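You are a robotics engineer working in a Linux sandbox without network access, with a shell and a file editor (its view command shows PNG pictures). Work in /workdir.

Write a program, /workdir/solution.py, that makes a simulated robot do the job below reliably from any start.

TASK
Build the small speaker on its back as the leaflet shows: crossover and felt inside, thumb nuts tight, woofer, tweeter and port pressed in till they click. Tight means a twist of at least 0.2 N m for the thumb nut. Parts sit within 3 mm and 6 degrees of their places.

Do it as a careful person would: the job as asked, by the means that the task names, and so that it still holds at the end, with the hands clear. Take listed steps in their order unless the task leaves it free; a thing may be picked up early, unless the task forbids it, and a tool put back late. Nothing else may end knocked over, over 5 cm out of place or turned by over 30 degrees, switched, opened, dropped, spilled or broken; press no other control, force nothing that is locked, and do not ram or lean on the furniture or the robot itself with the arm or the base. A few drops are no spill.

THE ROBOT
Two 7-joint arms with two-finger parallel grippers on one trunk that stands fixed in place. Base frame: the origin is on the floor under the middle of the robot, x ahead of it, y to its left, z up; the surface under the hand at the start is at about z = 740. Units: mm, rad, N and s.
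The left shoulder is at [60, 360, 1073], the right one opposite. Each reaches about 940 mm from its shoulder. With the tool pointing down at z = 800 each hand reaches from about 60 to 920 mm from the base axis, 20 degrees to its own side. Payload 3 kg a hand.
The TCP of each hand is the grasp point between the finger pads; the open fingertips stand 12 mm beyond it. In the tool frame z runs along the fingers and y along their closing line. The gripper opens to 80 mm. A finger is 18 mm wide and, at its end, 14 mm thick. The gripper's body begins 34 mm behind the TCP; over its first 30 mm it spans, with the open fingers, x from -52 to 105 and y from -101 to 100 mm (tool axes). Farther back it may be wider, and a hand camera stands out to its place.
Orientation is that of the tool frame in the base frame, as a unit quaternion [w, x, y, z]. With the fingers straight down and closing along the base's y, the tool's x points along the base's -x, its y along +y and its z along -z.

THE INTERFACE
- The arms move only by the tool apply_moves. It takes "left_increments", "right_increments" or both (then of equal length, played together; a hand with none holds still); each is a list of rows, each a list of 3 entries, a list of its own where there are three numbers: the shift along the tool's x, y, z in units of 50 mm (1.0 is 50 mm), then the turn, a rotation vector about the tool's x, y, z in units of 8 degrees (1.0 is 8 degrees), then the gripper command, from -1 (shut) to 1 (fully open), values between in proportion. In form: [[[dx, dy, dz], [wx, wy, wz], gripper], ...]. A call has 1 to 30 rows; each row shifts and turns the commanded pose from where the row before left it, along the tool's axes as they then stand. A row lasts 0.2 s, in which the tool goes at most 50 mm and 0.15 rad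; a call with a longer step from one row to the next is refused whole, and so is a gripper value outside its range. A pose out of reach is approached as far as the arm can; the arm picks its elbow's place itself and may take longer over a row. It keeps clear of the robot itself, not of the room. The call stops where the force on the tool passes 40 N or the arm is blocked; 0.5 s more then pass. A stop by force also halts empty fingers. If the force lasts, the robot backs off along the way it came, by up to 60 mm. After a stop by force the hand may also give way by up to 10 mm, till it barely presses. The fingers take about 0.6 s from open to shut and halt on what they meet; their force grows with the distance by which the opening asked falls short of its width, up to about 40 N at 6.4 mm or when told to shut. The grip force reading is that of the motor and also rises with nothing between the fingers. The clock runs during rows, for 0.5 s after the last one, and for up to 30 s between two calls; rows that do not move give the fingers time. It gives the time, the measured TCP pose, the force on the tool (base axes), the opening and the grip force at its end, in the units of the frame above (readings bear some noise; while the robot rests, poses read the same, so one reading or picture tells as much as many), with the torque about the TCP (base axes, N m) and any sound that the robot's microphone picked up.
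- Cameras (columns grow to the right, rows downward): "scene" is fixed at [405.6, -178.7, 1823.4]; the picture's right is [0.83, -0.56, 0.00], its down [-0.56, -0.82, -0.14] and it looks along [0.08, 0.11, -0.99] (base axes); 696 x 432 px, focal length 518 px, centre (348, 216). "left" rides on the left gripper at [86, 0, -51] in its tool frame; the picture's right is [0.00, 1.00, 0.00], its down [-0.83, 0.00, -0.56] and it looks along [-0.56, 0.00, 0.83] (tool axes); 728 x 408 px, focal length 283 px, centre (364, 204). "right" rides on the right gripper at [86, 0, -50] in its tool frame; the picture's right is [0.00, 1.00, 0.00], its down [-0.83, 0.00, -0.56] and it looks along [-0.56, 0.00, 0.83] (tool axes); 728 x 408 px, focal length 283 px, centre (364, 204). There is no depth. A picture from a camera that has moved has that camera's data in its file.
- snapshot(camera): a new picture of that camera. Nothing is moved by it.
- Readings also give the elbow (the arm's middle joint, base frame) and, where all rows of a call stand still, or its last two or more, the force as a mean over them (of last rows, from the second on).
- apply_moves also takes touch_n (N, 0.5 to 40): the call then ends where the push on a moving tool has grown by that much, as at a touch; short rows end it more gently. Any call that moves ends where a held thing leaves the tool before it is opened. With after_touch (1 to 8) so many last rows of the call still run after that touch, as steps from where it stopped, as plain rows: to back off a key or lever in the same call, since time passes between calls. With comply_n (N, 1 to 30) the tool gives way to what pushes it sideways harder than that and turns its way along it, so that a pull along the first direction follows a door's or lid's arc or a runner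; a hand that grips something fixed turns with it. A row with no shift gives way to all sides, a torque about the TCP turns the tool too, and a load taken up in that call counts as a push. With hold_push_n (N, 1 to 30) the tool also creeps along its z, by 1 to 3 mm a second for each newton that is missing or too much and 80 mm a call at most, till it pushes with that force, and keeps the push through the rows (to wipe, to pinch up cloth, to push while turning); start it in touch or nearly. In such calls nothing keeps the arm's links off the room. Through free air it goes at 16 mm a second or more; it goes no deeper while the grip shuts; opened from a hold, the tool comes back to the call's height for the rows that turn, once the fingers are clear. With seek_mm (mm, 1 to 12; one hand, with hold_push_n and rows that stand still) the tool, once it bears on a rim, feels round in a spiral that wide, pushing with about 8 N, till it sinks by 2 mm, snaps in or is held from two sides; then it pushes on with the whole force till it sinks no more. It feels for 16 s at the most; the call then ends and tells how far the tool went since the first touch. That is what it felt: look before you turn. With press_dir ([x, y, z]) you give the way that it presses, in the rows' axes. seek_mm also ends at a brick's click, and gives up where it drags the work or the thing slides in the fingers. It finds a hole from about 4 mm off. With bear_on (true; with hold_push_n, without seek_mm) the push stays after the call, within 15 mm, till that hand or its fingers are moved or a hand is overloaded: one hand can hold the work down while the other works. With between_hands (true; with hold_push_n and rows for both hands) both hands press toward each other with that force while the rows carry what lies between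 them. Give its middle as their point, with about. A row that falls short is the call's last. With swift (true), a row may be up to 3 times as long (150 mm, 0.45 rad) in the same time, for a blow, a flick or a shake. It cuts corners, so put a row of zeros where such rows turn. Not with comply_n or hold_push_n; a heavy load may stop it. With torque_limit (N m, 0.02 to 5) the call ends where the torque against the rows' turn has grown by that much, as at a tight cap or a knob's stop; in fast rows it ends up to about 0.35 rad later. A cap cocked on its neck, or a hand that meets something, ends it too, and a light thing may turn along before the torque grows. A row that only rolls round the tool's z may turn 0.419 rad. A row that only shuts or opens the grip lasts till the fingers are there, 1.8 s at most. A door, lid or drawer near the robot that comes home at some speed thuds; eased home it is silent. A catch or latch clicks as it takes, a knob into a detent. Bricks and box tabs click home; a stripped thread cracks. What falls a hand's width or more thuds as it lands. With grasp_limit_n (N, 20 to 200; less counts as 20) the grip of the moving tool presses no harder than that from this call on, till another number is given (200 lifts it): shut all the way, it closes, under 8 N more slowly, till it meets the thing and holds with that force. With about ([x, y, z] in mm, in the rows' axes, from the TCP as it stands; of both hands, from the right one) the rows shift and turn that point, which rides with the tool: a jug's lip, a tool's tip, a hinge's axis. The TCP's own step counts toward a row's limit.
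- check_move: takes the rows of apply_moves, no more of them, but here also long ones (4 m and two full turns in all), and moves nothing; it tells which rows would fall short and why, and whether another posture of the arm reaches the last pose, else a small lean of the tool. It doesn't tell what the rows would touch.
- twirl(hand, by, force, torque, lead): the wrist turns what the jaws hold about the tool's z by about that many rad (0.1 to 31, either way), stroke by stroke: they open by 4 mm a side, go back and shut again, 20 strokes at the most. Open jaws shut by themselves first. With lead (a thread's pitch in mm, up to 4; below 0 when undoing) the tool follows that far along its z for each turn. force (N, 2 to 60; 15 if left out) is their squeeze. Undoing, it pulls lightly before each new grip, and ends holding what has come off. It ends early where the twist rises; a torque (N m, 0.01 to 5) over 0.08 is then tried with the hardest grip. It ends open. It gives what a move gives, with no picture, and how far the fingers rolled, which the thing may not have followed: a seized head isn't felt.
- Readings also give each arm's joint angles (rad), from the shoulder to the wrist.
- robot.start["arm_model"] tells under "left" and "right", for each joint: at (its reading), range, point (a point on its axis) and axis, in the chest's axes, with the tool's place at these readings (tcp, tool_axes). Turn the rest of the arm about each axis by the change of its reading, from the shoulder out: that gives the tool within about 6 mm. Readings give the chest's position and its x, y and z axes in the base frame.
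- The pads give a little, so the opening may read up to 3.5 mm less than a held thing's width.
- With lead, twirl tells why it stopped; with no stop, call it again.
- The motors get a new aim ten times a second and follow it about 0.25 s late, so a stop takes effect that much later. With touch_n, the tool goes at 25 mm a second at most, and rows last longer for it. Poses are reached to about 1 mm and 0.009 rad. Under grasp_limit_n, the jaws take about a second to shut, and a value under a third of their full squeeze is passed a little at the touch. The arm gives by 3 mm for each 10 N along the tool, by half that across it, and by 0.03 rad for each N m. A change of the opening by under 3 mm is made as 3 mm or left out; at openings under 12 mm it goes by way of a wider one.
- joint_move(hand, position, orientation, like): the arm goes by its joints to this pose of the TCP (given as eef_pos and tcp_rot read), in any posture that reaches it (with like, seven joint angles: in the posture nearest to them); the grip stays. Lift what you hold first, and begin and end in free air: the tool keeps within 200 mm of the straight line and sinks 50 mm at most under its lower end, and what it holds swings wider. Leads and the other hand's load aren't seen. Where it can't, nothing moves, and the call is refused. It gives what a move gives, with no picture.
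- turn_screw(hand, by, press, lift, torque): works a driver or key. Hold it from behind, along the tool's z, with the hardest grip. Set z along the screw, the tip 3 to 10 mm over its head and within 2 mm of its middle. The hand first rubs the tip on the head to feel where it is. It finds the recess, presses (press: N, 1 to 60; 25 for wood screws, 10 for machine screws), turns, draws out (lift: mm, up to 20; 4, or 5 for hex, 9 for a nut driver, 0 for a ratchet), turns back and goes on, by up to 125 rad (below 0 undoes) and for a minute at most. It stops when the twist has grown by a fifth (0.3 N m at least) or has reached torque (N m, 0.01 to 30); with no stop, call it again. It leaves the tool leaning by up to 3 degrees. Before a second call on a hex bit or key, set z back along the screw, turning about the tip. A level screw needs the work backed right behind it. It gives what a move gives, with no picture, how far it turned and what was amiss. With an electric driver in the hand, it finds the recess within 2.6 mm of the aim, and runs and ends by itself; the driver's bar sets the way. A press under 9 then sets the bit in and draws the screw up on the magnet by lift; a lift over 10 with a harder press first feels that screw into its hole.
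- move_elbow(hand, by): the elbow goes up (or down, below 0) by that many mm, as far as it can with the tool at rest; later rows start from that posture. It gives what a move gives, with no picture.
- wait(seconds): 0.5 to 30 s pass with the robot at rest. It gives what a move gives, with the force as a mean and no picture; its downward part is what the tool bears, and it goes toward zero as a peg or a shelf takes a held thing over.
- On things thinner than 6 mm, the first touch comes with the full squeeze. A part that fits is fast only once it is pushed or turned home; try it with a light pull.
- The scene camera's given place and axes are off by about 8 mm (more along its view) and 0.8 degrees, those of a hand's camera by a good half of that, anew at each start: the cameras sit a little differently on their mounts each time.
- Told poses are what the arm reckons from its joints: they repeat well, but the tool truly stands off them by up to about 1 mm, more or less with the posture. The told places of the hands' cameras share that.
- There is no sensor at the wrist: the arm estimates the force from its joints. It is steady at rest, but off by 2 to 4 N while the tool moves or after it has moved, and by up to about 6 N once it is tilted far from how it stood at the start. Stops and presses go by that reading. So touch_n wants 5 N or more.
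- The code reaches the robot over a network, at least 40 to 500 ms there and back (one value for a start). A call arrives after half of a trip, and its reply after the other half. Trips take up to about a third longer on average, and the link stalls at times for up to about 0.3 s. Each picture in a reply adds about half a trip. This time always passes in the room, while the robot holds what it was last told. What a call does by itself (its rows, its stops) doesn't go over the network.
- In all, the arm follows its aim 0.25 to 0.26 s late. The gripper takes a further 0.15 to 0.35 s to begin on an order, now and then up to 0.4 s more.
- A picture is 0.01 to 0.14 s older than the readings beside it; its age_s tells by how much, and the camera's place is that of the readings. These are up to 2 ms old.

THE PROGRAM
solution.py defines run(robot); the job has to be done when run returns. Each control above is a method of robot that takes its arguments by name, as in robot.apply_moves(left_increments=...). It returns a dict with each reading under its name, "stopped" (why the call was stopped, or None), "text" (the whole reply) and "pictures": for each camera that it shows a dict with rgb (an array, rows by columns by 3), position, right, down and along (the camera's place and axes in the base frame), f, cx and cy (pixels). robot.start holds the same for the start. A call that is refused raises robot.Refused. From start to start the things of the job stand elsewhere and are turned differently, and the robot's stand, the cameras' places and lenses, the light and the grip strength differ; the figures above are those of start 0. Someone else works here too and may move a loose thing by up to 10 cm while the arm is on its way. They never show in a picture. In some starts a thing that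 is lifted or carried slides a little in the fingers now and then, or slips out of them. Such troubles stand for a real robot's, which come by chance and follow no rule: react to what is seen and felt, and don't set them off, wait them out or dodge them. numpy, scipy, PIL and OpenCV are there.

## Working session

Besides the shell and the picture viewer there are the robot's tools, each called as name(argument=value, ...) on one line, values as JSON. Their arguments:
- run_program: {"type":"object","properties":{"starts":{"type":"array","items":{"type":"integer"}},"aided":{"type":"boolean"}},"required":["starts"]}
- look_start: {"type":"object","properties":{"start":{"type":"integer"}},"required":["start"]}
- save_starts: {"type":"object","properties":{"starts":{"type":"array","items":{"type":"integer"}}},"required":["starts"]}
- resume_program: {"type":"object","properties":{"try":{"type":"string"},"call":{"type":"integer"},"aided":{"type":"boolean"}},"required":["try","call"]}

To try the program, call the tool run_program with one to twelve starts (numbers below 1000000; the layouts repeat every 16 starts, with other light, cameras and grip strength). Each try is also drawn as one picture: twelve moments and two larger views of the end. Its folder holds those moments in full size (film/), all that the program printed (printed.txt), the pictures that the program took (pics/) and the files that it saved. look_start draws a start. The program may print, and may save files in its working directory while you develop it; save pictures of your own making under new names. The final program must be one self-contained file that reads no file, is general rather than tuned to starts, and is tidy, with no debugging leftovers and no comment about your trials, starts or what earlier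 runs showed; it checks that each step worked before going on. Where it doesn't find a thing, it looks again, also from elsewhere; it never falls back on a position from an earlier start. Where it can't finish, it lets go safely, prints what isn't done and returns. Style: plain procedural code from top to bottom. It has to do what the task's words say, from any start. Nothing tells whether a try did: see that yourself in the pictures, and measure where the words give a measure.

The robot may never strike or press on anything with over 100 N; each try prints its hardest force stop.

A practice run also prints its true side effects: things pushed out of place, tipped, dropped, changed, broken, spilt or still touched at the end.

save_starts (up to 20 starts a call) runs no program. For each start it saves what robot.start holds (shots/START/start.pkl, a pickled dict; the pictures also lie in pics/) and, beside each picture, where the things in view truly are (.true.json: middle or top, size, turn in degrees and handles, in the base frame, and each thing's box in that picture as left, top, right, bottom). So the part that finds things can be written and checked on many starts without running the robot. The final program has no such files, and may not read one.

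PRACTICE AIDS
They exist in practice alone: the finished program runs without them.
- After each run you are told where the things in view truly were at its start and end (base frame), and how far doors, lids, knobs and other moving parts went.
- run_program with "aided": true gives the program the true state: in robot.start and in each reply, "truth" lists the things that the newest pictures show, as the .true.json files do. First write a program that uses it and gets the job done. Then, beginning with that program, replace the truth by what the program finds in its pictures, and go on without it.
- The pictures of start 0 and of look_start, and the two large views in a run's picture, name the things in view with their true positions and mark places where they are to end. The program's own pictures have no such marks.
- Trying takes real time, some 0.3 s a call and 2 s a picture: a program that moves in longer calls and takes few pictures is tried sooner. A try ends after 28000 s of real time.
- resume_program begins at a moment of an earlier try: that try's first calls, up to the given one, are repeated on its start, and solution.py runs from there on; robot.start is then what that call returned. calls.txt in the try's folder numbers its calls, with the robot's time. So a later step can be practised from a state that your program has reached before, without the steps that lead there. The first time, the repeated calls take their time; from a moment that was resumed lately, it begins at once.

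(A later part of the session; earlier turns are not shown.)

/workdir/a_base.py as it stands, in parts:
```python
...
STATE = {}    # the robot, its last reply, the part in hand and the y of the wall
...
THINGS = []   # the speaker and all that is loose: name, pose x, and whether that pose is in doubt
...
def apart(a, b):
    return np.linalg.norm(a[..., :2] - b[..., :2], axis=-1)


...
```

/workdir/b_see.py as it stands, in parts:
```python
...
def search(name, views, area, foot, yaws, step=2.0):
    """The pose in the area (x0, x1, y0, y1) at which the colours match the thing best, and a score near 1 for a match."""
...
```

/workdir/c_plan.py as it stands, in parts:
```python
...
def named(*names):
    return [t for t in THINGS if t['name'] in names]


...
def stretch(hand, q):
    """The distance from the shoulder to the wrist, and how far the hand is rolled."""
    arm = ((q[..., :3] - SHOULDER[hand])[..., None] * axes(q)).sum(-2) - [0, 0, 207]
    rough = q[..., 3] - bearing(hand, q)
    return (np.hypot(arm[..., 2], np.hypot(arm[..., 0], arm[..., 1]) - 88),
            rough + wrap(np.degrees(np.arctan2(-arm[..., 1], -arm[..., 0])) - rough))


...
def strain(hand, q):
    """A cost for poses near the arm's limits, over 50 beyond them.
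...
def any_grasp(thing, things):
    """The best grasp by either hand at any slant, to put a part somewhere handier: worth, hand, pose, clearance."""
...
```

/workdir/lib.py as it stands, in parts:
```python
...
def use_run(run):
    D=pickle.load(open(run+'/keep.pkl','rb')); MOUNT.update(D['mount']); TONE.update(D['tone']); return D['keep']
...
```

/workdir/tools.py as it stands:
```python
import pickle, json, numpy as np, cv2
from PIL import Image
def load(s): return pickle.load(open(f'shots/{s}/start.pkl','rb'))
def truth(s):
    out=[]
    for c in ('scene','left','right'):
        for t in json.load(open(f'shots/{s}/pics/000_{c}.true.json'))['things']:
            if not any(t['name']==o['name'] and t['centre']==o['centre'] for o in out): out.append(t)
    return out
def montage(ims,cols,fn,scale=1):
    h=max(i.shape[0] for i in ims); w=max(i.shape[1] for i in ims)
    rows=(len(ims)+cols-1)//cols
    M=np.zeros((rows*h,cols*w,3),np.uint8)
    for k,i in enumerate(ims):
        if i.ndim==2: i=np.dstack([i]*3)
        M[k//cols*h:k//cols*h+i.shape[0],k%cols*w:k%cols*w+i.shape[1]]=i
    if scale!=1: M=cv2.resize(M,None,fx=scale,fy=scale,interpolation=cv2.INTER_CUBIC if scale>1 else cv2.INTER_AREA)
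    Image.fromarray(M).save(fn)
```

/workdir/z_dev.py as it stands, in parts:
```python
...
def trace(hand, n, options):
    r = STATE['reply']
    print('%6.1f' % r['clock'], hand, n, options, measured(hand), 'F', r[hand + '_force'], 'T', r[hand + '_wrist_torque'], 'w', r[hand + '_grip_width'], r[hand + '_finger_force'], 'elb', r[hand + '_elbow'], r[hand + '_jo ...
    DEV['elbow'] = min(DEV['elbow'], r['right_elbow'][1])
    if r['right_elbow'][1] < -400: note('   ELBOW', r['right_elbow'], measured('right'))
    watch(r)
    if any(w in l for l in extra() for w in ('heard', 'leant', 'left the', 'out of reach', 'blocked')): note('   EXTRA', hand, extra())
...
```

```bash
cd /workdir; for s in 322 327; do echo == $s; grep -v ' pic \| hover \|stock' runs/050_start$s/log.txt | cut -c1-200; done; echo == 328; grep -v ' pic \| hover \|stock' runs/050_start328/log.txt | cut -c1-200 | head -90
```

```text
== 322
  26.3 wall -548.0
  48.8 find cabinet [641.7 -94.5 740.  267.5] from guess [ 1.7 -0.5  0.  -2.5] score 0.97 match 0.71 err [-0.3  0.2  0.   0.5] tilt 0
  48.8 cabinet goal [0. 0. 0. 0. 0. 0.] []
  48.8 STEP drop
  67.1 find nut [666.9  88.7 740.    0. ] from guess [-1.1 -1.3  0.   0. ] score 0.89 match 0.94 err [-1.1 -0.3  0.  -0. ] tilt 0
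  71.7 picked nut right [666.9  88.7 754.5  35.   -0.   -0. ] err [ 0.3  0.1  0.6 -0.2  0.1 -0.1] width 22.5 [-0.5, -1.0, 1.8]
  71.7 DROP nut [ 540.  -466.8  800.   -90.     0.   -26. ] 6.584042696308048
  81.9    SLID thumb nut [ 0.2  0.   0.4 -2.6 26. ] tilt 26.0 at [ 539.2 -466.8  938.4  -89.6    0.2  -25.9]
  81.9    MOVED thumb nut [ 459. -103.  747.] -> [ 786. -200.  747.] yaw -42.0 -159.0 tilt 0 hands [ 430.1  380.2 1049.4] [ 539.2 -466.8  938.4]
  81.9    MOVED thumb nut [667.  89. 891.] -> [ 459. -103.  747.] yaw -166.0 -42.0 tilt 0 hands [ 430.1  380.2 1049.4] [ 539.2 -466.8  938.4]
  86.8    SLID thumb nut [ 1.5  0.9  1.6 -0.4 -1. ] tilt 25.0 at [ 540.3 -466.4  800.5  -90.2    0.   -25.9]
  88.2    MOVED thumb nut [ 541. -470.  791.] -> [ 540. -474.  747.] yaw 66.0 68.0 tilt 0 hands [ 429.9  380.1 1049.6] [ 540.2 -466.4  800. ]
 105.4 find nut [ 459.  -103.3  740.     0. ] from guess [-3.   0.7  0.   0. ] score 0.77 match 0.95 err [-0.  -0.3  0.   0. ] tilt 0
 109.9 picked nut right [ 459.  -103.3  754.5   30.    -0.    -0. ] err [ 0.   0.2 -0.2 -0.1  0.1  0. ] width 22.5 [-0.6, -0.5, 0.4]
 109.9 DROP nut [ 650.  -476.2  800.   -90.     0.   -26. ] 0.9147697496601341
 111.3    EXTRA right ['stopped in row 4 (right hand): the held thing left the tool; the commanded pose is now the measured one']
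 111.3 TROUBLE sabotage a move of the right hand ended early: stopped in row 4 (right hand): the held thing left the tool; the commanded pose is now the measured one
 123.6 find port [601.5  99.2 740.    0. ] from guess [ 1.5 -0.8  0.   0. ] score 0.89 match 0.75 err [-0.5 -0.8  0.  -0. ] tilt 0
 128.4 picked port right [601.5  99.2 782.   40.   -0.   -0. ] err [ 0.8  0.4  0.3 -0.1  0.1  0. ] width 28.9 [-0.2, -0.5, 0.9]
 128.4 DROP port [ 750.  -489.1  800.   -90.     0.   -26. ] 0.9029894761596232
 136.2    SLID port tube [ 0.7  0.1  0.1 -2.3 26. ] tilt 26.0 at [ 749.3 -488.9  939.2  -89.8    0.1  -26.1]
 144.7 STEP right
 169.3 wall -548.0
 185.5 find cabinet [642.  -94.8 740.  267.4] from guess [ 0.3 -0.3  0.  -0.1] score 0.97 match 0.77 err [-0.  -0.1  0.   0.4] tilt 0
 199.7    ELBOW [279.0, -400.1, 1312.1] [ 704.4 -425.2  905.2   21.5   -0.    -0. ]
 199.7   raw port [ 750.6 -508.7  748.5    0.     3.5  -77.8]
 199.7 EXAMINE port [ 750.6 -508.7  748.5    0.     3.5  -77.8] [-0.2 -0.1 -0.7 -0. ] tilt 79
 199.7 relocate port [ 750.6 -508.7  748.5    0.     3.5  -77.8]  6.0 right [ 749.5 -475.1  760.3  -83.7   -3.3  -24.7] 23.0
 232.5 picked port right [ 749.5 -475.1  760.3  -83.7   -3.3  -24.7] err [ 0.4 -1.3 -1.7 -0.1 -0.2 -0. ] width 29.5 [-1.1, 0.1, -0.1]
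 241.6    SLID port tube [ -0.4  -0.4   1.2  11.4 -68. ] tilt 10.0 at [ 666.4 -398.7  966.1   -6.2  -43.5    5. ]
 248.2    ELBOW [372.9, -406.1, 1154.1] [ 667.9 -397.8  819.7   -6.   -43.2    4.7]
 250.1    ELBOW [378.2, -405.0, 1132.0] [ 668.4 -398.2  785.1   -6.   -43.2    4.7]
 251.6    ELBOW [379.1, -404.9, 1125.0] [ 668.6 -398.4  774.7   -6.   -43.2    4.7]
 251.6 put down port [ 667.  -398.9  776.7   -6.1  -43.3    4.7] z 774.7 [-0.3, -0.3, 1.6]
 252.8    ELBOW [379.1, -404.9, 1125.0] [ 668.6 -398.4  774.7   -6.   -43.2    4.7]
 255.4    ELBOW [354.9, -400.1, 1208.0] [ 668.9 -398.   965.3   -6.   -43.1    4.7]
 269.0   raw port [ 672.5 -399.4  739.4    0.    -0.6   -0.1]
 269.0 EXAMINE port [ 672.6 -399.4  740.     0.     0.     0. ] [-0.4 -0.4  0.   0. ] tilt 0
 297.9   raw nut [ 540.5 -474.4  738.7    0.     0.4   -0.5]
 297.9 EXAMINE nut [ 539.9 -474.   740.     0.     0.     0. ] [-0.1  0.   0.   0. ] tilt 0
 328.4   raw nut [456.3 -98.  739.4   0.   -0.4   1.2]
 328.4 EXAMINE nut [456.2 -98.5 740.    0.    0.    0. ] [-0.8 -0.5  0.   0. ] tilt 0
 328.4 cabinet goal [0. 0. 0. 0. 0. 0.] []
 328.4 STEP refetch
 328.4 relocate nut [ 539.9 -474.   740.     0.     0.     0. ]  9.4 right [ 539.6 -473.4  755.7  -64.3    3.3   -7.1] 34.0
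 364.4 find nut [ 540.3 -474.4  740.     0. ] from guess [ 0.5 -0.5  0.   0. ] score 0.89 match 0.92 err [ 0.3 -0.4  0.   0. ] tilt 0
 368.8 picked nut right [ 540.1 -473.9  755.7  -64.3    3.3   -7.1] err [-0.1 -0.2 -0.8  0.   0.  -0. ] width 24.0 [-0.3, -0.5, -0.5]
 385.1 put down nut [ 519.4 -399.9  755.4   -4.3    7.8   -0.7] z 755.4 [-0.8, -1.3, 0.7]
== 327
  32.0 wall -548.0
  55.5 find cabinet [668.1 -62.2 740.  278.3] from guess [ 0.1 -0.2  0.   2.3] score 0.97 match 0.89 err [ 1.1 -0.4  0.   0.3] tilt 0
  55.5 cabinet goal [0. 0. 0. 0. 0. 0.] []
  55.5 STEP drop
  83.1 find nut [ 677.2 -415.5  740.     0. ] from guess [ 1.2 -1.5  0.   0. ] score 0.87 match 0.97 err [-0.8 -0.5  0.  -0. ] tilt 0
  88.5 picked nut right [ 677.2 -415.5  754.5   -5.    -0.    -0. ] err [-0.3  0.5 -0.3 -0.2 -0.1 -0.2] width 22.4 [0.8, -0.4, 1.7]
  88.5 DROP nut [ 540.  -463.1  800.   -90.     0.   -26. ] 6.622368442605026
  95.8    SLID thumb nut [ 0.3  0.1  0.3 -2.2 26. ] tilt 26.0 at [ 540.9 -462.9  938.8  -89.9   -0.1  -25.7]
 102.7    MOVED thumb nut [ 540. -466.  794.] -> [ 540. -470.  747.] yaw -113.0 -111.0 tilt 0 hands [ 430.   380.1 1050. ] [ 540.  -463.1  800.1]
 120.3 find nut [600.9 104.2 740.    0. ] from guess [0.9 0.2 0.  0. ] score 0.77 match 0.97 err [-0.1 -0.8  0.  -0. ] tilt 0
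 126.2 picked nut right [600.9 104.2 754.5  40.   -0.   -0. ] err [-0.1  0.3 -0.1  0.2 -0.2 -0.1] width 24.0 [0.4, -1.3, 2.6]
 126.2 DROP nut [ 430.  -498.6  800.   -90.     0.   -26. ] 27.101624922030595
 134.9    ELBOW [53.2, -409.1, 1396.1] [ 429.3 -499.7  938.4  -89.8    0.1  -26.1]
 134.9    SLID thumb nut [ 0.3  0.4 -0.2  0.1 25. ] tilt 26.0 at [ 429.3 -499.7  938.4  -89.8    0.1  -26.1]
 134.9    MOVED thumb nut [601. 104. 892.] -> [ 540. -470.  747.] yaw -140.0 -111.0 tilt 0 hands [ 430.2  380.1 1049.9] [ 429.3 -499.7  938.4]
 140.7    MOVED thumb nut [ 430. -503.  932.] -> [ 540. -470.  747.] yaw 90.0 -111.0 tilt 0 hands [ 429.9  380.1 1050.1] [ 430.4 -498.   800. ]
 142.4    MOVED thumb nut [ 430. -502.  794.] -> [ 428. -506.  747.] yaw 90.0 102.0 tilt 0 hands [ 430.   380.1 1050. ] [ 430.5 -498.1  799.9]
 159.7    MOVED port tube [440. 116. 758.] -> [471. 165. 758.] yaw 91.0 90.0 tilt 0 hands [ 430.   380.1 1050. ] [438.4 115.5 811.2]
 159.7 find port [459.  142.4 740.    0. ] from guess [21.  26.4  0.   0. ] score 0.22 match 0.23 err [-12.  -22.6   0.    0. ] tilt 0
 159.7 TROUBLE sabotage the port is not where it was
 172.8 find tweeter [518.8  -5.9 740.    0. ] from guess [0.8 0.1 0.  0. ] score 0.93 match 0.71 err [-0.2  0.1  0.   0. ] tilt 0
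 178.9 picked tweeter right [518.8  -5.9 770.  -65.   -0.   -0. ] err [ 0.4  0.1  0.3 -0.3 -0.1  0.1] width 40.4 [0.0, 0.3, 1.0]
 178.9 DROP tweeter [ 650.  -463.5  800.   -90.     0.   -26. ] 0.9258763815403924
 187.1    SLID tweeter [ 0.6  0.3 -0.4 -2.5 26. ] tilt 26.0 at [ 649.  -462.6  939.3  -89.8   -0.2  -26.1]
 194.1    MOVED tweeter [ 650. -470.  783.] -> [ 649. -485.  752.] yaw -136.0 -129.0 tilt 0 hands [ 430.   380.1 1050. ] [ 649.8 -462.2  800. ]
 196.4 STEP right
 227.2 wall -550.0
 244.1 find cabinet [668.  -62.3 740.  278.3] from guess [-0.1 -0.1  0.  -0. ] score 0.95 match 0.89 err [ 1.  -0.5  0.   0.3] tilt 0
 263.0   raw port [471.1 164.8 738.6   0.   -0.6  -0.3]
 263.0 EXAMINE port [470.9 164.8 740.    0.    0.    0. ] [-0.1 -0.2  0.   0. ] tilt 0
 295.8   raw tweeter [ 649.3 -485.4  740.1    0.     0.9   -1. ]
 295.8 EXAMINE tweeter [ 649.2 -485.2  740.     0.     0.     0. ] [ 0.2 -0.2  0.  -0. ] tilt 0
 326.6   raw nut [ 428.1 -505.5  740.6    0.     0.6    0.9]
 326.6 EXAMINE nut [ 428.2 -506.   740.     0.     0.     0. ] [ 0.2 -0.   0.   0. ] tilt 0
 355.9   raw nut [ 540.  -470.5  740.1    0.     0.7   -0.2]
 355.9 EXAMINE nut [ 539.9 -470.4  740.     0.     0.     0. ] [-0.1 -0.4  0.   0. ] tilt 0
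 355.9 cabinet goal [0. 0. 0. 0. 0. 0.] []
 355.9 STEP refetch
 355.9 relocate tweeter [ 649.2 -485.2  740.     0.     0.     0. ]  9.5 right [ 648.8 -484.5  764.6  -65.     4.4   -9.6] 34.0
 397.9 find tweeter [ 649.3 -485.3  740.     0. ] from guess [ 0.2 -0.1  0.   0. ] score 0.68 match 0.74 err [ 0.3 -0.3  0.  -0. ] tilt 0
 403.9 picked tweeter right [ 649.  -484.5  764.6  -65.     4.4   -9.6] err [-0.5  0.1 -0.2  0.2  0.1  0.1] width 40.8 [1.0, 1.1, 1.9]
 419.9 put down tweeter [ 654.1 -399.9  764.5   -5.    10.6   -1. ] z 764.5 [-0.3, 0.6, 4.2]
 423.9 relocate nut [ 428.2 -506.   740.     0.     0.     0. ]  -8.0 right [ 428.9 -504.1  757.6 -109.2   -8.3  -20.6] 32.5
 437.2 find nut [ 428.8 -506.   740.     0. ] from guess [ 0.6 -0.   0.   0. ] score 0.50 match 0.98 err [ 0.8 -0.   0.   0. ] tilt 0
 443.2 picked nut right [ 429.5 -504.1  757.6 -109.2   -8.3  -20.6] err [-0.3 -0.6 -0.2  0.   0.3  0. ] width 23.2 [0.7, 0.5, 1.9]
 454.8    MOVED thumb nut [ 540. -470.  747.] -> [ 754. -308.  747.] yaw -111.0 -116.0 tilt 0 hands [ 429.9  379.8 1050.2] [533.   94.9 933.3]
 454.8    MOVED thumb nut [ 429. -507.  923.] -> [ 540. -470.  747.] yaw 101.0 -111.0 tilt 0 hands [ 429.9  379.8 1050.2] [533.   94.9 933.3]
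 465.1 put down nut [533.1  95.8 757.5 -19.2  20.6  -8.3] z 757.5 [2.2, 1.3, 4.4]
 469.2 relocate nut [ 539.9 -470.4  740.     0.     0.     0. ]  9.7 right [ 539.6 -470.   755.5  -55.5    3.7   -5.6] 34.0
 476.0    ELBOW [142.1, -409.1, 1384.9] [ 539.6 -470.3  932.3  -55.4    3.5   -5.7]
 484.1    ELBOW [189.0, -423.9, 1365.9] [ 541.7 -457.4  864.7  -55.1    4.    -6.1]
 484.1    EXTRA right ['the right forearm leant on something, up to 58 N', 'hardest press of base, trunk or arm so far: 58 N', 'stops so far: 1', 'stopped in row 17 (right hand): the arm was blocked (
 485.2    ELBOW [175.2, -416.2, 1373.1] [ 539.3 -469.7  883.7  -55.6    3.8   -5.6]
 485.2 TROUBLE refetch the right hand did not get down: None
 523.1 wall -550.0
 543.1 find cabinet [668.  -62.3 740.  278.3] from guess [-0.  0.  0.  0.] score 0.95 match 0.90 err [ 1.  -0.4  0.   0.3] tilt 0
 560.3   raw nut [ 539.8 -470.3  740.2    0.    -0.     0.3]
 560.3 EXAMINE nut [ 539.9 -470.5  740.     0.     0.     0. ] [-0.1 -0.5  0.   0. ] tilt 0
 560.3 cabinet goal [0. 0. 0. 0. 0. 0.] []
 560.3 STEP refetch
 560.3 relocate nut [ 539.9 -470.5  740.     0.     0.     0. ]  9.7 right [ 539.6 -470.   755.5  -55.5    3.7   -5.6] 34.0
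 601.6 find nut [ 540.2 -470.4  740.     0. ] from guess [0.3 0.1 0.  0. ] score 0.89 match 0.94 err [ 0.2 -0.4  0.   0. ] tilt 0
 607.2 picked nut right [ 539.9 -469.9  755.5  -55.5    3.7   -5.6] err [-0.3 -0.3 -0.1 -0.   0.1  0.1] width 23.6 [0.4, -0.6, 0.4]
 624.7 put down nut [ 534.5 -399.9  755.2  -10.5    6.6   -1.3] z 755.2 [-1.3, -0.8, 5.4]
== 328
  28.7 wall -602.0
  51.9 find cabinet [ 694.8 -159.7  740.   266.5] from guess [-1.2  0.3  0.   2.5] score 0.80 match 0.90 err [ 0.8 -1.   0.  -0.5] tilt 0
  51.9 cabinet goal [0. 0. 0. 0. 0. 0.] []
  51.9 STEP drop
  73.3 find nut [ 571.9 -402.1  740.     0. ] from guess [-0.1  1.9  0.   0. ] score 0.92 match 0.99 err [-0.1 -0.1  0.   0. ] tilt 0
  77.6 picked nut right [ 571.9 -402.1  754.5   -5.    -0.    -0. ] err [-1.   0.1 -0.4 -0.   0.2  0.1] width 24.0 [-0.1, -0.5, 0.9]
  77.6 DROP nut [ 430.  -529.7  800.   -90.     0.   -26. ] 25.8382668840258
  84.9    SLID thumb nut [ 0.5 -0.4  0.2  2.7 26. ] tilt 26.0 at [ 430.3 -530.3  939.3  -89.8   -0.2  -25.9]
  91.7    MOVED thumb nut [ 431. -533.  795.] -> [ 437. -552.  752.] yaw -39.0 13.0 tilt 90 hands [ 429.9  380.3 1050. ] [ 430.5 -529.   800.4]
 112.7 find nut [673.7   6.5 740.    0. ] from guess [-0.3  0.5  0.   0. ] score 0.77 match 0.96 err [-0.3 -0.5  0.   0. ] tilt 0
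 117.5 picked nut right [673.7   6.5 754.5  40.   -0.   -0. ] err [-0.3  0.2 -0.6 -0.   0.1  0.1] width 24.0 [1.1, -0.2, 3.1]
 117.5 DROP nut [ 650.  -524.3  800.   -90.     0.   -26. ] 0.8728565162970696
 126.5    SLID thumb nut [ 0.4  0.6  0.5  2.9 26. ] tilt 26.0 at [ 650.6 -524.5  939.5  -89.9    0.   -26.2]
 132.7    MOVED thumb nut [ 650. -527.  794.] -> [ 658. -545.  752.] yaw 143.0 -153.0 tilt 90 hands [ 429.9  380.1 1050.1] [ 650.1 -523.1  799.7]
 149.1 find tweeter [561.1  31.2 740.    0. ] from guess [1.1 1.2 0.  0. ] score 0.90 match 0.64 err [ 0.1 -0.8  0.   0. ] tilt 0
 153.7 picked tweeter right [561.1  31.2 770.   40.   -0.   -0. ] err [ 0.1 -0.1  0.   0.1  0.1  0. ] width 39.8 [1.4, 0.3, 2.2]
 153.7 DROP tweeter [ 540. -553.  800.  -90.    0.  -26.] 4.095452671942378
 161.3    SLID tweeter [-0.1 -0.4 -0.3  1.2 26. ] tilt 26.0 at [ 539.6 -552.8  939.7  -90.1    0.1  -26.1]
 169.4 STEP right
 189.1    MOVED thumb nut [ 587. -258.  747.] -> [ 437. -552.  752.] yaw -76.0 13.0 tilt 90 hands [ 430.   380.1 1050.8] [ 469.9 -330.1 1040.2]
 189.1    MOVED thumb nut [673.   7. 893.] -> [ 587. -258.  747.] yaw -90.0 -76.0 tilt 0 hands [ 430.   380.1 1050.8] [ 469.9 -330.1 1040.2]
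 196.8 wall -602.0
 212.3 find cabinet [ 695.  -159.3  740.   266.6] from guess [0.2 0.4 0.  0. ] score 0.78 match 0.90 err [ 1.  -0.6  0.  -0.4] tilt 0
 228.2   raw tweeter [ 534.6 -539.8  740.3    0.     1.3   -1.8]
 228.2 EXAMINE tweeter [ 534.3 -539.6  740.     0.     0.     0. ] [-0.7 -0.6  0.  -0. ] tilt 0
 254.9   raw nut [ 435.1 -546.1  751.9    0.   -19.2   86.8]
 254.9 EXAMINE nut [ 435.1 -546.1  751.9    0.   -19.2   86.8] [-0.4 -0.9  0.1  0. ] tilt 90
 254.9 relocate nut [ 435.1 -546.1  751.9    0.   -19.2   86.8] CRAMPED 1.9 right [ 436.8 -551.7  757.   -90.2   -1.4  -14.7] 21.0
 283.8    ELBOW [220.1, -448.8, 1343.1] [ 436.4 -553.5  776.8  -90.5   -1.6  -14.7]
 285.1    ELBOW [247.0, -435.0, 1330.0] [ 436.3 -552.6  757.8  -90.5   -1.4  -14.7]
 286.3    ELBOW [245.8, -435.0, 1329.9] [ 436.3 -552.6  757.8  -90.4   -1.4  -14.7]
 286.3 picked nut right [ 436.8 -551.7  757.   -90.2   -1.4  -14.7] err [-0.5 -0.9  0.8 -0.2 -0.   0. ] width 23.5 [0.6, 0.6, -0.4]
 302.9    MOVED thumb nut [ 556. -399.  916.] -> [ 587. -258.  747.] yaw 100.0 -76.0 tilt 0 hands [ 429.8  380.1 1050.9] [ 557.3 -398.6  775.9]
 305.4 put down nut [ 555.6 -398.4  758.    -0.2   14.7   -1.4] z 757.8 [1.7, 0.0, 1.3]
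 320.2   raw nut [ 549.1 -401.2  752.2    0.   -88.   -17.5]
 320.2 EXAMINE nut [ 549.1 -401.2  752.2    0.   -88.   -17.5] [ 0.  -0.8  0.3  0. ] tilt 90
 320.2 relocate nut [ 549.1 -401.2  752.2    0.   -88.   -17.5]  3.5 right [ 563.7 -398.7  763.6   20.8  -44.1   -4.6] 11.0
 352.0 picked nut right [ 563.7 -398.7  763.6   20.8  -44.1   -4.6] err [-1.2  0.   2.8 -0.1 -0.3 -0.1] width 22.3 [-2.0, 2.1, 4.0]
 362.3    SLID thumb nut [ -0.    0.4  -0.1 -65.1 -68. ] tilt 22.0 at [ 564.6 -333.7  966.   -67.3    8.2  -22.5]
 368.9    MOVED thumb nut [ 569. -344.  955.] -> [ 587. -258.  747.] yaw -50.0 -76.0 tilt 0 hands [ 430.   380.1 1050.8] [ 564.6 -333.3  817.9]
 372.9 put down nut [ 563.1 -332.9  761.4  -67.     8.4  -22.5] z 760.0 [-0.3, -0.8, 1.4]
 391.0   raw nut [ 566.4 -341.6  741.2    0.     0.1    1.2]
 391.0 EXAMINE nut [ 566.8 -341.8  740.     0.     0.     0. ] [-0.2 -0.8  0.   0. ] tilt 0
 421.6   raw nut [ 662.2 -555.2  752.3    0.    41.1  -80.1]
 421.6 EXAMINE nut [ 662.2 -555.2  752.3    0.    41.1  -80.1] [ 1.  -4.   0.3 -0. ] tilt 90
 421.6 relocate nut [ 662.2 -555.2  752.3    0.    41.1  -80.1]  6.5 right [ 656.5 -544.   757.4  -62.8   12.3  -24.1] 13.3
 455.0 picked nut right [ 656.5 -544.   757.4  -62.8   12.3  -24.1] err [-0.6  1.8 -0.8 -0.  -0.   0.1] width 22.3 [2.3, 0.0, 0.6]
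 463.6    SLID thumb nut [-0.2  0.5  0.1 66.1 68. ] tilt 158.0 at [ 503.9 -400.1  961.7  -17.9  -39.2   12.3]
 470.2    ELBOW [287.0, -411.0, 1303.1] [ 503.8 -400.3  814.7  -17.7  -38.9   12.5]
 470.2    MOVED thumb nut [ 587. -258.  747.] -> [ 567. -341.  747.] yaw -76.0 -51.0 tilt 0 hands [ 429.9  380.1 1050.9] [ 503.8 -400.3  814.7]
 470.2    MOVED thumb nut [ 501. -399.  957.] -> [ 587. -258.  747.] yaw -42.0 -76.0 tilt 0 hands [ 429.9  380.1 1050.9] [ 503.8 -400.3  814.7]
 472.8    ELBOW [310.0, -415.0, 1275.9] [ 503.9 -400.   766.5  -17.7  -38.9   12.5]
 474.0    ELBOW [314.0, -416.1, 1269.9] [ 504.1 -400.   755.9  -17.7  -38.9   12.5]
 474.0 put down nut [ 504.4 -399.8  755.9  -17.8  -39.    12.5] z 752.9352777506614 [-1.6, 1.9, 3.6]
 475.0    ELBOW [314.9, -415.9, 1269.0] [ 504.4 -399.9  755.3  -17.7  -38.9   12.5]
 488.8   raw nut [ 502.  -400.1  755.2    0.   180.1   21. ]
 488.8 EXAMINE nut [ 502.  -400.1  755.2    0.   180.1   21. ] [-53.8  -1.1  -3.8   0. ] tilt 90
 488.8 relocate nut [ 502.  -400.1  755.2    0.   180.1   21. ] CRAMPED 10.1 right [ 502.2 -400.1  755.5   -5.4   -0.2    0. ] 34.0
 518.2 picked nut right [ 502.2 -400.1  755.5   -5.4   -0.2    0. ] err [-0.6 -0.5  2.1 -0.3  0.  -0.2] width 23.3 [0.2, -1.5, 2.3]
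 530.1    MOVED thumb nut [ 587. -258.  747.] -> [ 567. -341.  747.] yaw -76.0 -51.0 tilt 0 hands [ 429.9  379.9 1050.9] [ 504.8 -399.8  765.2]
 530.1    MOVED thumb nut [ 506. -400.  889.] -> [ 587. -258.  747.] yaw -39.0 -76.0 tilt 0 hands [ 429.9  379.9 1050.9] [ 504.8 -399.8  765.2]
 531.5 put down nut [ 505.2 -400.   756.6   -5.4   -0.2    0. ] z 757.5 [1.1, -0.8, 0.6]
 545.4   raw nut [ 505.4 -400.5  754.9    0.   176.6  -37.6]
 545.4 EXAMINE nut [ 505.4 -400.5  754.9    0.   176.6  -37.6] [-0.5 -0.5  0.9  0. ] tilt 180
 545.4 relocate nut [ 505.4 -400.5  754.9    0.   176.6  -37.6] CRAMPED 10.0 right [ 505.5 -400.5  755.3   -5.4   -0.2    0. ] 34.0
 576.1 picked nut right [ 505.5 -400.5  755.3   -5.4   -0.2    0. ] err [-0.5 -0.3  0.9  0.2  0.2  0.2] width 23.0 [1.2, -0.8, 2.2]
 588.3    MOVED thumb nut [ 587. -258.  747.] -> [ 567. -341.  747.] yaw -76.0 -51.0 tilt 0 hands [ 429.9  379.9 1050.9] [ 504.9 -399.8  763.4]
 588.3    MOVED thumb nut [ 506. -401.  892.] -> [ 587. -258.  747.] yaw -37.0 -76.0 tilt 0 hands [ 429.9  379.9 1050.9] [ 504.9 -399.8  763.4]
 589.8 put down nut [ 505.1 -400.   755.    -5.4   -0.2    0. ] z 756.2 [-0.6, 0.6, 2.0]
 603.7   raw nut [ 505.6 -400.3  755.     0.   180.9   -4.3]
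 603.7 EXAMINE nut [ 505.6 -400.3  755.     0.   180.9   -4.3] [-0.3 -0.3  1.   0. ] tilt 180
 603.7 relocate nut [ 505.6 -400.3  755.     0.   180.9   -4.3] CRAMPED 10.1 right [ 505.7 -400.3  755.3   -5.4   -0.2    0. ] 34.0
 632.9 picked nut right [ 505.7 -400.3  755.3   -5.4   -0.2    0. ] err [-0.7  0.5 -0.6 -0.3 -0.4 -0.1] width 23.3 [0.9, -1.6, -0.3]
 644.1    MOVED thumb nut [ 587. -258.  747.] -> [ 567. -341.  747.] yaw -76.0 -51.0 tilt 0 hands [ 429.9  379.9 1050.9] [ 505.4 -399.6  763.6]
 644.1    MOVED thumb nut [ 507. -400.  893.] -> [ 587. -258.  747.] yaw -37.0 -76.0 tilt 0 hands [ 429.9  379.9 1050.9] [ 505.4 -399.6  763.6]
 645.7 put down nut [ 505.1 -400.   753.9   -5.4   -0.2    0. ] z 754.6 [0.1, -0.1, 0.9]
 659.6   raw nut [ 506.  -400.5  755.     0.   176.5  -38.3]
 659.6 EXAMINE nut [ 506.  -400.5  755.     0.   176.5  -38.3] [ 0.1 -0.5  1.   0. ] tilt 180
 659.6 relocate nut [ 506.  -400.5  755.     0.   176.5  -38.3] CRAMPED 10.1 right [ 506.1 -400.5  755.4   -5.4   -0.2    0. ] 34.0
 684.3 picked nut right [ 506.1 -400.5  755.4   -5.4   -0.2    0. ] err [ 0.2  0.3  0.  -0.   0.  -0.2] width 23.3 [0.6, -1.8, -0.5]
 696.0    MOVED thumb nut [ 587. -258.  747.] -> [ 567. -341.  747.] yaw -76.0 -51.0 tilt 0 hands [ 429.9  379.9 1050.8] [ 504.5 -399.7  763.2]
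 696.0    MOVED thumb nut [ 505. -400.  892.] -> [ 587. -258.  747.] yaw -36.0 -76.0 tilt 0 hands [ 429.9  379.9 1050.8] [ 504.5 -399.7  763.2]
 697.4 put down nut [ 505.1 -400.   754.7   -5.4   -0.2    0. ] z 755.1 [1.1, -0.7, 0.2]
 711.5   raw nut [ 504.2 -400.5  755.2    0.   174.9   46.5]
 711.5 EXAMINE nut [ 504.2 -400.5  755.2    0.   174.9   46.5] [-0.7 -0.4  1.2  0. ] tilt 180
 711.5 relocate nut [ 504.2 -400.5  755.2    0.   174.9   46.5] CRAMPED 10.1 right [ 504.3 -400.4  755.5   -5.4   -0.2    0. ] 34.0
 736.9 picked nut right [ 504.3 -400.4  755.5   -5.4   -0.2    0. ] err [ 0.1  0.1  0.3  0.1  0.  -0.2] width 23.0 [1.7, 0.4, 0.5]
 747.9    MOVED thumb nut [ 587. -258.  747.] -> [ 567. -341.  747.] yaw -76.0 -51.0 tilt 0 hands [ 429.9  379.9 1050.9] [ 504.4 -399.5  762.3]
 747.9    MOVED thumb nut [ 506. -400.  891.] -> [ 587. -258.  747.] yaw -35.0 -76.0 tilt 0 hands [ 429.9  379.9 1050.9] [ 504.4 -399.5  762.3]
 749.2 put down nut [ 505.1 -400.   754.9   -5.4   -0.2    0. ] z 755.6 [1.1, -0.9, 1.2]
```

```bash
cd /workdir; awk '$1>465 && $1<490 || $1>590 && $1<608' runs/050_start327/trace.txt | cut -c1-330; echo; awk '$1>270 && $1<290' runs/050_start328/trace.txt | cut -c1-300; grep -c leant runs/050_start328/log.txt; grep EXTRA runs/050_start328/log.txt | cut -c1-200 | head
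```

```text
 465.1 right 2 {'touch_n': 6} [532.7  95.9 757.1 -19.4  20.7  -8.4] F [2.2, 1.3, 4.4] T [-0.12, 0.29, 0.14] w 23.2 30.3 elb [138.1, -68.1, 1196.9] [-1.662, -0.974, 2.466, 1.829, 0.379, 0.438, 1.065] None []
 466.6 right 1 {} [532.6  96.1 756.2 -19.4  20.7  -8.4] F [2.1, 1.4, 2.1] T [-0.19, 0.31, 0.08] w 45.2 0.0 elb [139.0, -67.8, 1197.1] [-1.662, -0.976, 2.466, 1.827, 0.379, 0.436, 1.065] None []
 469.2 right 9 {} [533.2  96.1 932.1 -19.3  20.6  -8.4] F [0.6, 0.5, 0.8] T [-0.12, 0.15, 0.1] w 45.2 0.1 elb [104.0, -121.2, 1291.9] [-1.482, -0.661, 2.227, 1.901, 0.215, 0.688, 1.07] None []
 476.0 right 16 {} [ 539.6 -470.3  932.3  -55.4    3.5   -5.7] F [1.0, 1.3, 1.0] T [-0.23, 0.32, 0.11] w 45.2 0.1 elb [142.1, -409.1, 1384.9] [-1.525, 0.098, 1.3, 2.459, -0.318, 0.595, 0.995] None []
 478.9 right 0 joint [ 539.6 -469.6  933.6  -55.3    3.6   -5.5] F [-0.3, 0.7, -0.3] T [0.01, -0.1, 0.09] w 45.2 0.0 elb [146.0, -383.1, 1387.1] [-0.843, 0.024, 0.628, 2.468, -0.176, 0.579, 0.894] None []
 484.1 right 30 {'touch_n': 9} [ 541.7 -457.4  864.7  -55.1    4.    -6.1] F [0.7, -0.9, 1.1] T [0.11, 0.03, -0.1] w 45.2 0.1 elb [189.0, -423.9, 1365.9] [-0.745, 0.218, 0.517, 2.471, -0.482, 0.428, 1.152] stopped in row 17 (right hand): the arm was blocked (forearm on something outside); the commanded pose is now the measured o
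 485.2 right 1 {} [ 539.3 -469.7  883.7  -55.6    3.8   -5.6] F [-1.9, 1.0, 0.4] T [-0.15, -0.13, 0.08] w 45.2 0.0 elb [175.2, -416.2, 1373.1] [-0.792, 0.162, 0.55, 2.475, -0.37, 0.464, 1.045] None ['hardest press of base, trunk or arm so far: 58 N', 'stops so far: 1']
 486.5 right 2 {} [ 539.2 -470.   909.9  -55.5    3.8   -5.6] F [-1.4, -1.8, -1.2] T [0.26, -0.06, -0.14] w 45.2 0.1 elb [159.1, -398.1, 1381.9] [-0.805, 0.087, 0.579, 2.475, -0.26, 0.522, 0.962] None ['hardest press of base, trunk or arm so far: 58 N', 'stops so far: 1']
 489.6 right 11 {} [ 569.4 -369.5 1029.9    0.1   -0.1   -0. ] F [-0.4, 0.4, 1.3] T [-0.08, 0.04, -0.11] w 45.2 0.0 elb [122.1, -348.0, 1393.0] [-0.604, -0.079, 0.579, 2.257, 0.051, 0.953, -0.058] None ['hardest press of base, trunk or arm so far: 58 N', 'stops so far: 1']
 595.7 right 18 {} [ 539.6 -469.4  910.   -55.6    3.8   -5.5] F [1.0, 1.4, 2.1] T [-0.14, 0.27, 0.06] w 44.8 0.2 elb [162.9, -381.0, 1381.9] [-0.145, 0.072, -0.07, 2.478, -0.154, 0.51, 0.888] None ['hardest press of base, trunk or arm so far: 58 N', 'stops so far: 1']
 601.6 right 25 {'touch_n': 9} [ 539.2 -469.1  786.2  -55.5    3.8   -5.5] F [-0.9, -0.1, 1.9] T [0.01, -0.14, -0.05] w 44.8 0.0 elb [256.9, -398.1, 1331.1] [-0.157, 0.407, -0.077, 2.449, -0.239, 0.208, 0.976] None ['hardest press of base, trunk or arm so far: 58 N', 'stops so far: 1']
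 603.4 right 1 {} [ 539.4 -470.3  786.4  -55.5    3.8   -5.5] F [-0.6, 0.3, 1.3] T [-0.04, -0.08, -0.01] w 44.8 0.0 elb [256.9, -398.1, 1331.1] [-0.161, 0.407, -0.075, 2.449, -0.239, 0.208, 0.972] None ['hardest press of base, trunk or arm so far: 58 N', 'stops so far: 1']
 605.7 right 7 {'touch_n': 9} [ 539.5 -470.2  755.2  -55.5    3.8   -5.5] F [0.9, -0.8, 0.5] T [0.0, 0.12, 0.1] w 44.8 0.0 elb [280.0, -399.9, 1311.1] [-0.143, 0.499, -0.093, 2.419, -0.244, 0.143, 0.986] None ['hardest press of base, trunk or arm so far: 58 N', 'stops so far: 1']
 607.2 right 1 {} [ 539.6 -470.2  755.4  -55.5    3.8   -5.5] F [0.4, -0.6, 0.4] T [-0.02, 0.08, 0.11] w 23.6 30.1 elb [280.0, -399.9, 1311.1] [-0.143, 0.499, -0.093, 2.419, -0.244, 0.143, 0.986] None ['hardest press of base, trunk or arm so far: 58 N', 'stops so far: 1']

 277.1 right 24 {} [ 437.6 -551.5  922.   -90.6   -1.5  -14.6] F [2.3, 0.9, 2.8] T [-0.13, 0.21, -0.02] w 44.9 0.0 elb [101.1, -373.0, 1397.0] [-0.546, -0.126, 0.119, 2.677, -0.449, 0.552, 1.532] None []
 283.8 right 34 {'touch_n': 9} [ 436.4 -553.5  776.8  -90.5   -1.6  -14.7] F [1.7, -0.1, 2.0] T [0.04, 0.08, -0.02] w 44.9 0.1 elb [220.1, -448.8, 1343.1] [-0.489, 0.34, -0.045, 2.564, -1.044, 0.253, 2.065] None []
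 285.1 right 34 {'touch_n': 9} [ 436.3 -552.6  757.8  -90.5   -1.4  -14.7] F [0.6, 0.7, -0.4] T [-0.08, 0.04, 0.1] w 44.9 0.0 elb [247.0, -435.0, 1330.0] [-0.286, 0.414, -0.241, 2.548, -1.007, 0.166, 2.07] None []
 286.3 right 1 {} [ 436.3 -552.6  757.8  -90.4   -1.4  -14.7] F [0.6, 0.6, -0.4] T [-0.09, 0.04, 0.08] w 23.5 43.9 elb [245.8, -435.0, 1329.9] [-0.286, 0.414, -0.239, 2.548, -1.007, 0.168, 2.07] None []
 288.7 right 9 {} [ 436.8 -552.1  922.   -90.4   -1.6  -14.7] F [2.1, 0.1, -0.7] T [-0.06, 0.24, -0.2] w 23.5 44.0 elb [96.0, -383.0, 1396.9] [-0.298, -0.126, -0.138, 2.676, -0.503, 0.564, 1.564] None []
0
```

```bash
cd /workdir && cat > tmp/w4.py <<'EOF'
exec(open('lib.py').read())
K = use_run('runs/050_start328')
k = [k for k in K if k['clock'] > 600][0]
THINGS[:] = k['things']; STATE['wall'] = -602.
t = min(named('nut'), key=lambda t: apart(t['x'], np.array([505, -400.])))
for t2 in THINGS: print(t2['name'], t2['x'][:4], end=' | ')
print()
for a in range(0, 360, 45):
    t['x'] = np.r_[505, -400, 754, 0, 179 * np.cos(np.radians(a)), 179 * np.sin(np.radians(a))]; t['cramped'] = False
    g = any_grasp(t, THINGS); print(a, '%.1f %s %s %.1f' % g, stretch(g[1], g[2]), strain(g[1], g[2]))
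EOF
timeout 560 python -u tmp/w4.py
```

```text
leaflet [ 884. -204.  740.  -90.] | leaflet [888.  437.5 740.  -90. ] | rack [718.5 253.5 740.  -89. ] | cabinet [ 695.05 -159.3   740.    266.57] | baffle [ 748. -360.  762.  246.] | woofer [480. -58. 740.   0.] | crossover [656. 102. 740. 174.] | felt [782.  -3. 740.  24.] | port [772.  94. 740.   0.] | tweeter [ 534.34 -539.58  740.      0.  ] | nut [ 544. -176.  740.    0.] | nut [ 586. -258.  740.    0.] | nut [ 566.78 -341.76  740.      0.  ] | nut [ 505. -400.  740.    0.] | 
0 -16.1 right [ 502.59 -399.99  756.97   -0.54   24.     -0.12] 24.5 (np.float64(323.7971853823108), np.float64(7.541499571309228)) 19.313467896740438
45 -13.0 right [ 503.32 -401.73  757.07   45.2    16.73   17.21] 24.6 (np.float64(342.3361245740576), np.float64(69.36068301059208)) 16.228042627513524
90 -86.2 right [ 505.95 -402.34  766.23   71.65  -10.08   23.03] 34.0 (np.float64(422.8987592296043), np.float64(87.9025745375066)) 74.25932301807698
135 -6.9 right [ 509.64 -403.46  758.16  -33.76  -41.19   30.48] 2.9 (np.float64(549.6103396167748), np.float64(-22.732424560065652)) 0.22732424560065653
180 -6.5 right [ 510.89 -399.86  759.48   -4.11  -52.     -1.31] 2.8 (np.float64(572.7204344013604), np.float64(0.0233699673234673)) 0.000233699673234673
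225 -6.8 right [ 509.01 -395.68  759.62   41.38  -35.37  -38.23] 2.9 (np.float64(516.2705211013925), np.float64(34.368053629235035)) 0.34368053629235035
270 -5.4 right [ 505.41 -397.72  756.95 -100.55   -4.39  -22.73] 27.7 (np.float64(392.51747718634016), np.float64(-110.31220032214378)) 5.753191781083535
315 -14.4 right [ 503.3  -398.29  756.95  -45.14   16.89  -17.05] 24.5 (np.float64(334.55407359803104), np.float64(-57.67746534448107)) 17.665976847665917
```

```bash
cd /workdir && cat > tmp/w5.py <<'EOF'
import re, glob, numpy as np
np.set_printoptions(precision=2, suppress=True, linewidth=200)
rows = []
for f in sorted(glob.glob('runs/03[2-8]*/trace.txt') + glob.glob('runs/04*/trace.txt') + glob.glob('runs/050*/trace.txt')):
    prev = None
    for l in open(f):
        if ' right ' not in l[:16]: continue
        m = re.search(r'\[([^\]]*)\] F .* elb \[([^\]]*)\] \[([^\]]*)\]', l)
        q = np.array(m[1].split(), float); e = np.array(m[2].split(','), float); j = np.array(m[3].split(','), float)
        if ' joint ' in l[:30] and prev is not None: rows.append((f, q, prev[1], j, e))
        prev = q, j
J0 = np.array([r[2] for r in rows]); J = np.array([r[3] for r in rows]); Q = np.array([r[1] for r in rows])
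print(len(rows), 'joint moves; |j3| after: ', np.percentile(abs(J[:, 2]), [50, 75, 90, 95, 99, 100]))
for lo, hi in ((0, .05), (.05, .1), (.1, .2), (.2, .4), (.4, 2)):
    m = (abs(J[:, 1]) >= lo) & (abs(J[:, 1]) < hi); print(lo, hi, m.sum(), np.percentile(abs(J[m, 2]), [50, 90, 100]), 'ratio', np.percentile(J[m, 2] / J0[m, 2], [10, 50, 90]))
for i in np.argsort(-abs(J[:, 2]))[:14]: print(Q[i], J0[i], '->', J[i])
EOF
python tmp/w5.py
```

```text
1471 joint moves; |j3| after:  [0.12 0.2  0.31 0.35 0.75 1.72]
0 0.05 323 [0.29 0.36 0.63] ratio [0.99 1.   1.  ]
0.05 0.1 268 [0.05 0.2  0.77] ratio [0.01 0.18 0.46]
0.1 0.2 195 [0.07 0.11 0.25] ratio [0.07 0.2  0.42]
0.2 0.4 357 [0.1  0.15 0.93] ratio [0.21 0.27 0.4 ]
0.4 2 328 [0.12 0.19 1.72] ratio [0.29 0.41 0.51]
[ 311.7 -320.1  904.9  -64.    -0.    -0. ] [ 2.32  1.69 -1.73  3.04  1.43  1.7   0.4 ] -> [ 2.31  1.71 -1.72  3.03  1.44  1.73  0.39]
[ 312.2 -319.5  904.8  -64.3   -0.1   -0.2] [ 2.31  1.72 -1.72  3.03  1.44  1.73  0.4 ] -> [ 2.3   1.71 -1.72  3.03  1.43  1.73  0.4 ]
[ 311.4 -320.2  904.6  -64.2   -0.    -0. ] [ 2.31  1.71 -1.72  3.04  1.44  1.72  0.4 ] -> [ 2.3   1.72 -1.72  3.03  1.44  1.74  0.39]
[ 312.2 -304.7  904.4  -60.8    0.1   -0.1] [-0.74 -1.46  1.35  3.03  1.35  1.48  0.43] -> [-0.74 -1.47  1.36  3.03  1.35  1.49  0.43]
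[ 311.7 -304.9  904.6  -60.7    0.1    0.2] [-0.74 -1.48  1.35  3.04  1.35  1.5   0.42] -> [-0.74 -1.48  1.35  3.04  1.35  1.5   0.42]
[ 326.2 -368.7  904.9   -1.9    0.1   -0. ] [-0.9  -1.08  1.2   3.03  1.15  1.12 -0.75] -> [-0.9  -1.08  1.2   3.03  1.15  1.12 -0.75]
[ 446.2 -290.   900.2    9.9    0.    -0.1] [-1.24 -1.31  1.48  2.62  1.36  1.39 -0.88] -> [-0.7  -0.21  0.93  2.74  0.32  0.55 -0.22]
[ 339.2 -399.5  904.8   47.8   -0.1   -0. ] [-0.99 -0.89  1.13  3.    1.03  0.96 -1.67] -> [-0.8  -0.68  0.89  3.03  0.79  0.76 -1.5 ]
[ 341.8 -339.4  904.8  -52.     0.1   -0.1] [-0.58 -0.69  0.89  3.03  0.79  0.76  0.46] -> [-0.58 -0.68  0.89  3.03  0.79  0.76  0.46]
[ 569.8 -370.2 1030.1    0.    -0.    -0.2] [-1.64 -0.85  1.4   2.19  0.88  1.3  -0.65] -> [-0.8  -0.09  0.77  2.26  0.07  0.95 -0.07]
[ 570.3 -369.9 1030.     0.1   -0.2    0.1] [-1.63 -0.84  1.4   2.19  0.87  1.29 -0.64] -> [-0.8  -0.09  0.77  2.25  0.07  0.96 -0.08]
[ 570.4 -369.6 1029.5   -0.2    0.     0.1] [-1.63 -0.85  1.39  2.19  0.88  1.3  -0.65] -> [-0.79 -0.09  0.76  2.26  0.08  0.95 -0.07]
[ 570.4 -370.2 1030.     0.1    0.    -0.2] [-1.63 -0.83  1.4   2.19  0.86  1.29 -0.64] -> [-0.79 -0.09  0.76  2.26  0.07  0.95 -0.07]
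[ 570.3 -369.9 1029.1   -0.1   -0.    -0.2] [-1.64 -0.84  1.4   2.19  0.87  1.3  -0.63] -> [-0.79 -0.09  0.76  2.26  0.07  0.95 -0.07]
```

```bash
cd /workdir && cat >> tmp/w5.py <<'EOF'
print()
dice = np.random.default_rng(0)
for lo, hi in ((0, .05), (.05, .1), (.1, .2), (.2, .4)):
    m = np.nonzero((abs(J[:, 1]) >= lo) & (abs(J[:, 1]) < hi))[0]
    for i in dice.choice(m, 7): print(Q[i][:4].round(), J0[i], '->', J[i])
    print()
m = (abs(J - J0).max(1) < 0.03); print('unchanged', m.sum(), np.unique(Q[m][:, :2].round(-1), axis=0, return_counts=True))
EOF
python tmp/w5.py | tail -n +21 | cut -c1-200 | head -70
```

```text
[ 450.  -61. 1040.    0.] [0.37 0.04 0.22 2.06 0.18 1.34 0.52] -> [0.37 0.04 0.22 2.07 0.19 1.33 0.52]
[ 450.  -60. 1040.   -0.] [0.29 0.04 0.3  2.07 0.18 1.34 0.52] -> [0.29 0.04 0.3  2.07 0.18 1.33 0.52]
[ 450.  -60. 1040.    0.] [0.3  0.04 0.29 2.08 0.18 1.32 0.53] -> [0.3  0.04 0.29 2.07 0.18 1.33 0.52]
[ 450.  -60. 1039.   -0.] [0.37 0.04 0.22 2.06 0.19 1.34 0.52] -> [0.37 0.04 0.22 2.07 0.19 1.33 0.52]
[ 450.  -60. 1040.    0.] [0.3  0.04 0.29 2.07 0.18 1.33 0.52] -> [0.3  0.04 0.29 2.07 0.18 1.33 0.52]
[ 450.  -60. 1040.    0.] [0.29 0.04 0.29 2.08 0.19 1.33 0.52] -> [0.29 0.04 0.29 2.08 0.19 1.33 0.52]
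[ 432. -130.  905.  -22.] [ 0.34 -0.03  0.22  2.61  0.    0.56  0.95] -> [ 0.34 -0.03  0.21  2.61  0.01  0.56  0.94]

[ 570. -370. 1030.    0.] [ 0.27 -0.07 -0.29  2.26 -0.02  0.95 -0.01] -> [ 0.04 -0.07 -0.05  2.25 -0.    0.95 -0.02]
[ 430. -162.  900.   30.] [ 0.19 -0.07  0.31  2.66  0.03  0.55 -0.05] -> [ 0.43 -0.06  0.07  2.66  0.    0.55 -0.03]
[ 570. -370. 1030.   -0.] [-1.63 -0.83  1.4   2.19  0.85  1.28 -0.63] -> [-0.78 -0.09  0.75  2.26  0.07  0.94 -0.07]
[430. -42. 904.  24.] [ 0.5   0.1   0.2   2.44 -0.04  0.61  0.31] -> [ 0.65  0.1   0.06  2.44 -0.01  0.61  0.29]
[ 570. -371. 1030.   -0.] [ 0.2  -0.07 -0.21  2.26 -0.01  0.95 -0.01] -> [-0.02 -0.07 -0.    2.26  0.    0.95 -0.02]
[ 578. -340.  927.   -2.] [ 0.28  0.07 -0.25  2.54 -0.04  0.23  0.11] -> [ 0.06  0.07 -0.03  2.54 -0.08  0.23  0.14]
[ 570. -370. 1030.   -0.] [ 0.35 -0.08 -0.37  2.27 -0.03  0.94  0.  ] -> [ 0.14 -0.07 -0.16  2.26 -0.01  0.94 -0.01]

[ 466. -407.  906.   10.] [ 0.12 -0.11 -0.24  2.7  -0.04  0.55 -0.26] -> [-0.01 -0.11 -0.11  2.7  -0.02  0.55 -0.28]
[ 420. -200. 1040.   -0.] [ 0.04 -0.15  0.29  2.28  0.19  1.48  0.26] -> [ 0.25 -0.14  0.08  2.28  0.17  1.48  0.28]
[445.  50. 973.  49.] [ 1.69  0.26 -0.9   2.12  0.26  0.87 -0.21] -> [ 1.01  0.16 -0.2   2.13  0.04  0.85 -0.06]
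[ 548. -359.  900.  -40.] [ 0.22  0.11 -0.21  2.44  0.04  0.59  0.69] -> [ 0.08  0.11 -0.08  2.44  0.01  0.59  0.7 ]
[ 542. -202.  900.   35.] [ 0.6   0.16 -0.28  2.37  0.08  0.62 -0.35] -> [ 0.38  0.16 -0.06  2.37  0.02  0.62 -0.31]
[ 420. -200. 1040.   -0.] [ 0.09 -0.15  0.25  2.28  0.18  1.48  0.27] -> [ 0.3  -0.14  0.04  2.28  0.16  1.48  0.29]
[ 420. -200. 1039.   -0.] [ 0.12 -0.15  0.22  2.28  0.18  1.47  0.27] -> [ 0.27 -0.14  0.07  2.28  0.17  1.47  0.28]

[ 700. -330. 1040.  -90.] [ 0.53  0.35 -0.55  1.75  0.2   1.1   1.49] -> [ 0.18  0.31 -0.15  1.74  0.05  1.09  1.58]
[ 700. -331. 1040.  -90.] [ 0.58  0.36 -0.6   1.74  0.23  1.11  1.47] -> [ 0.18  0.31 -0.15  1.74  0.06  1.09  1.58]
[454.   1. 900. -12.] [ 0.48  0.23  0.26  2.28 -0.1   0.65  1.03] -> [ 0.67  0.22  0.07  2.28 -0.03  0.64  0.97]
[ 700. -330. 1039.  -90.] [ 0.48  0.34 -0.49  1.75  0.18  1.1   1.51] -> [ 0.18  0.31 -0.15  1.74  0.05  1.1   1.58]
[ 700. -330. 1040.  -90.] [ 0.4   0.32 -0.39  1.75  0.14  1.1   1.54] -> [ 0.09  0.31 -0.05  1.74  0.01  1.1   1.61]
[ 564. -127.  900.  100.] [ 0.23  0.27  0.2   2.2  -0.09  0.67 -1.25] -> [ 0.38  0.27  0.05  2.2  -0.02  0.67 -1.29]
[487.  19. 900. -30.] [ 0.5   0.31  0.23  2.14 -0.11  0.69  1.33] -> [ 0.67  0.3   0.06  2.15 -0.02  0.69  1.26]

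unchanged 322 (array([[ 310., -320.],
       [ 310., -300.],
       [ 330., -370.],
       [ 340., -340.],
       [ 390.,  -50.],
       [ 400.,  -90.],
       [ 400.,  -80.],
       [ 410.,  -70.],
       [ 420., -100.],
       [ 420.,  -80.],
       [ 420.,  -70.],
       [ 420.,    0.],
       [ 430., -140.],
       [ 430., -130.],
       [ 430., -110.],
       [ 430.,  -90.],
       [ 440.,  140.],
       [ 450., -140.],
       [ 450.,  -60.],
       [ 460., -140.],
       [ 460., -120.],
       [ 460., -100.],
       [ 470., -250.],
       [ 470., -160.],
       [ 470., -140.],
       [ 480., -440.],
       [ 480., -430.],
       [ 480., -250.],
       [ 480., -180.],
       [ 490., -440.],
       [ 490., -430.],
       [ 500., -280.],
       [ 520., -340.],
       [ 520., -300.],
       [ 530., -320.],
       [ 540., -460.],
       [ 570., -370.]]), array([  3,   2,   1,   1,   2,   2,   2,   1,   1,   1,   1,   1,   1,   2,   2,   2,   1,   1, 269,   1,   1,   1,   1,   1,   1,   1,   5,   1,   1,   1,   3,   1,   2,   1
```

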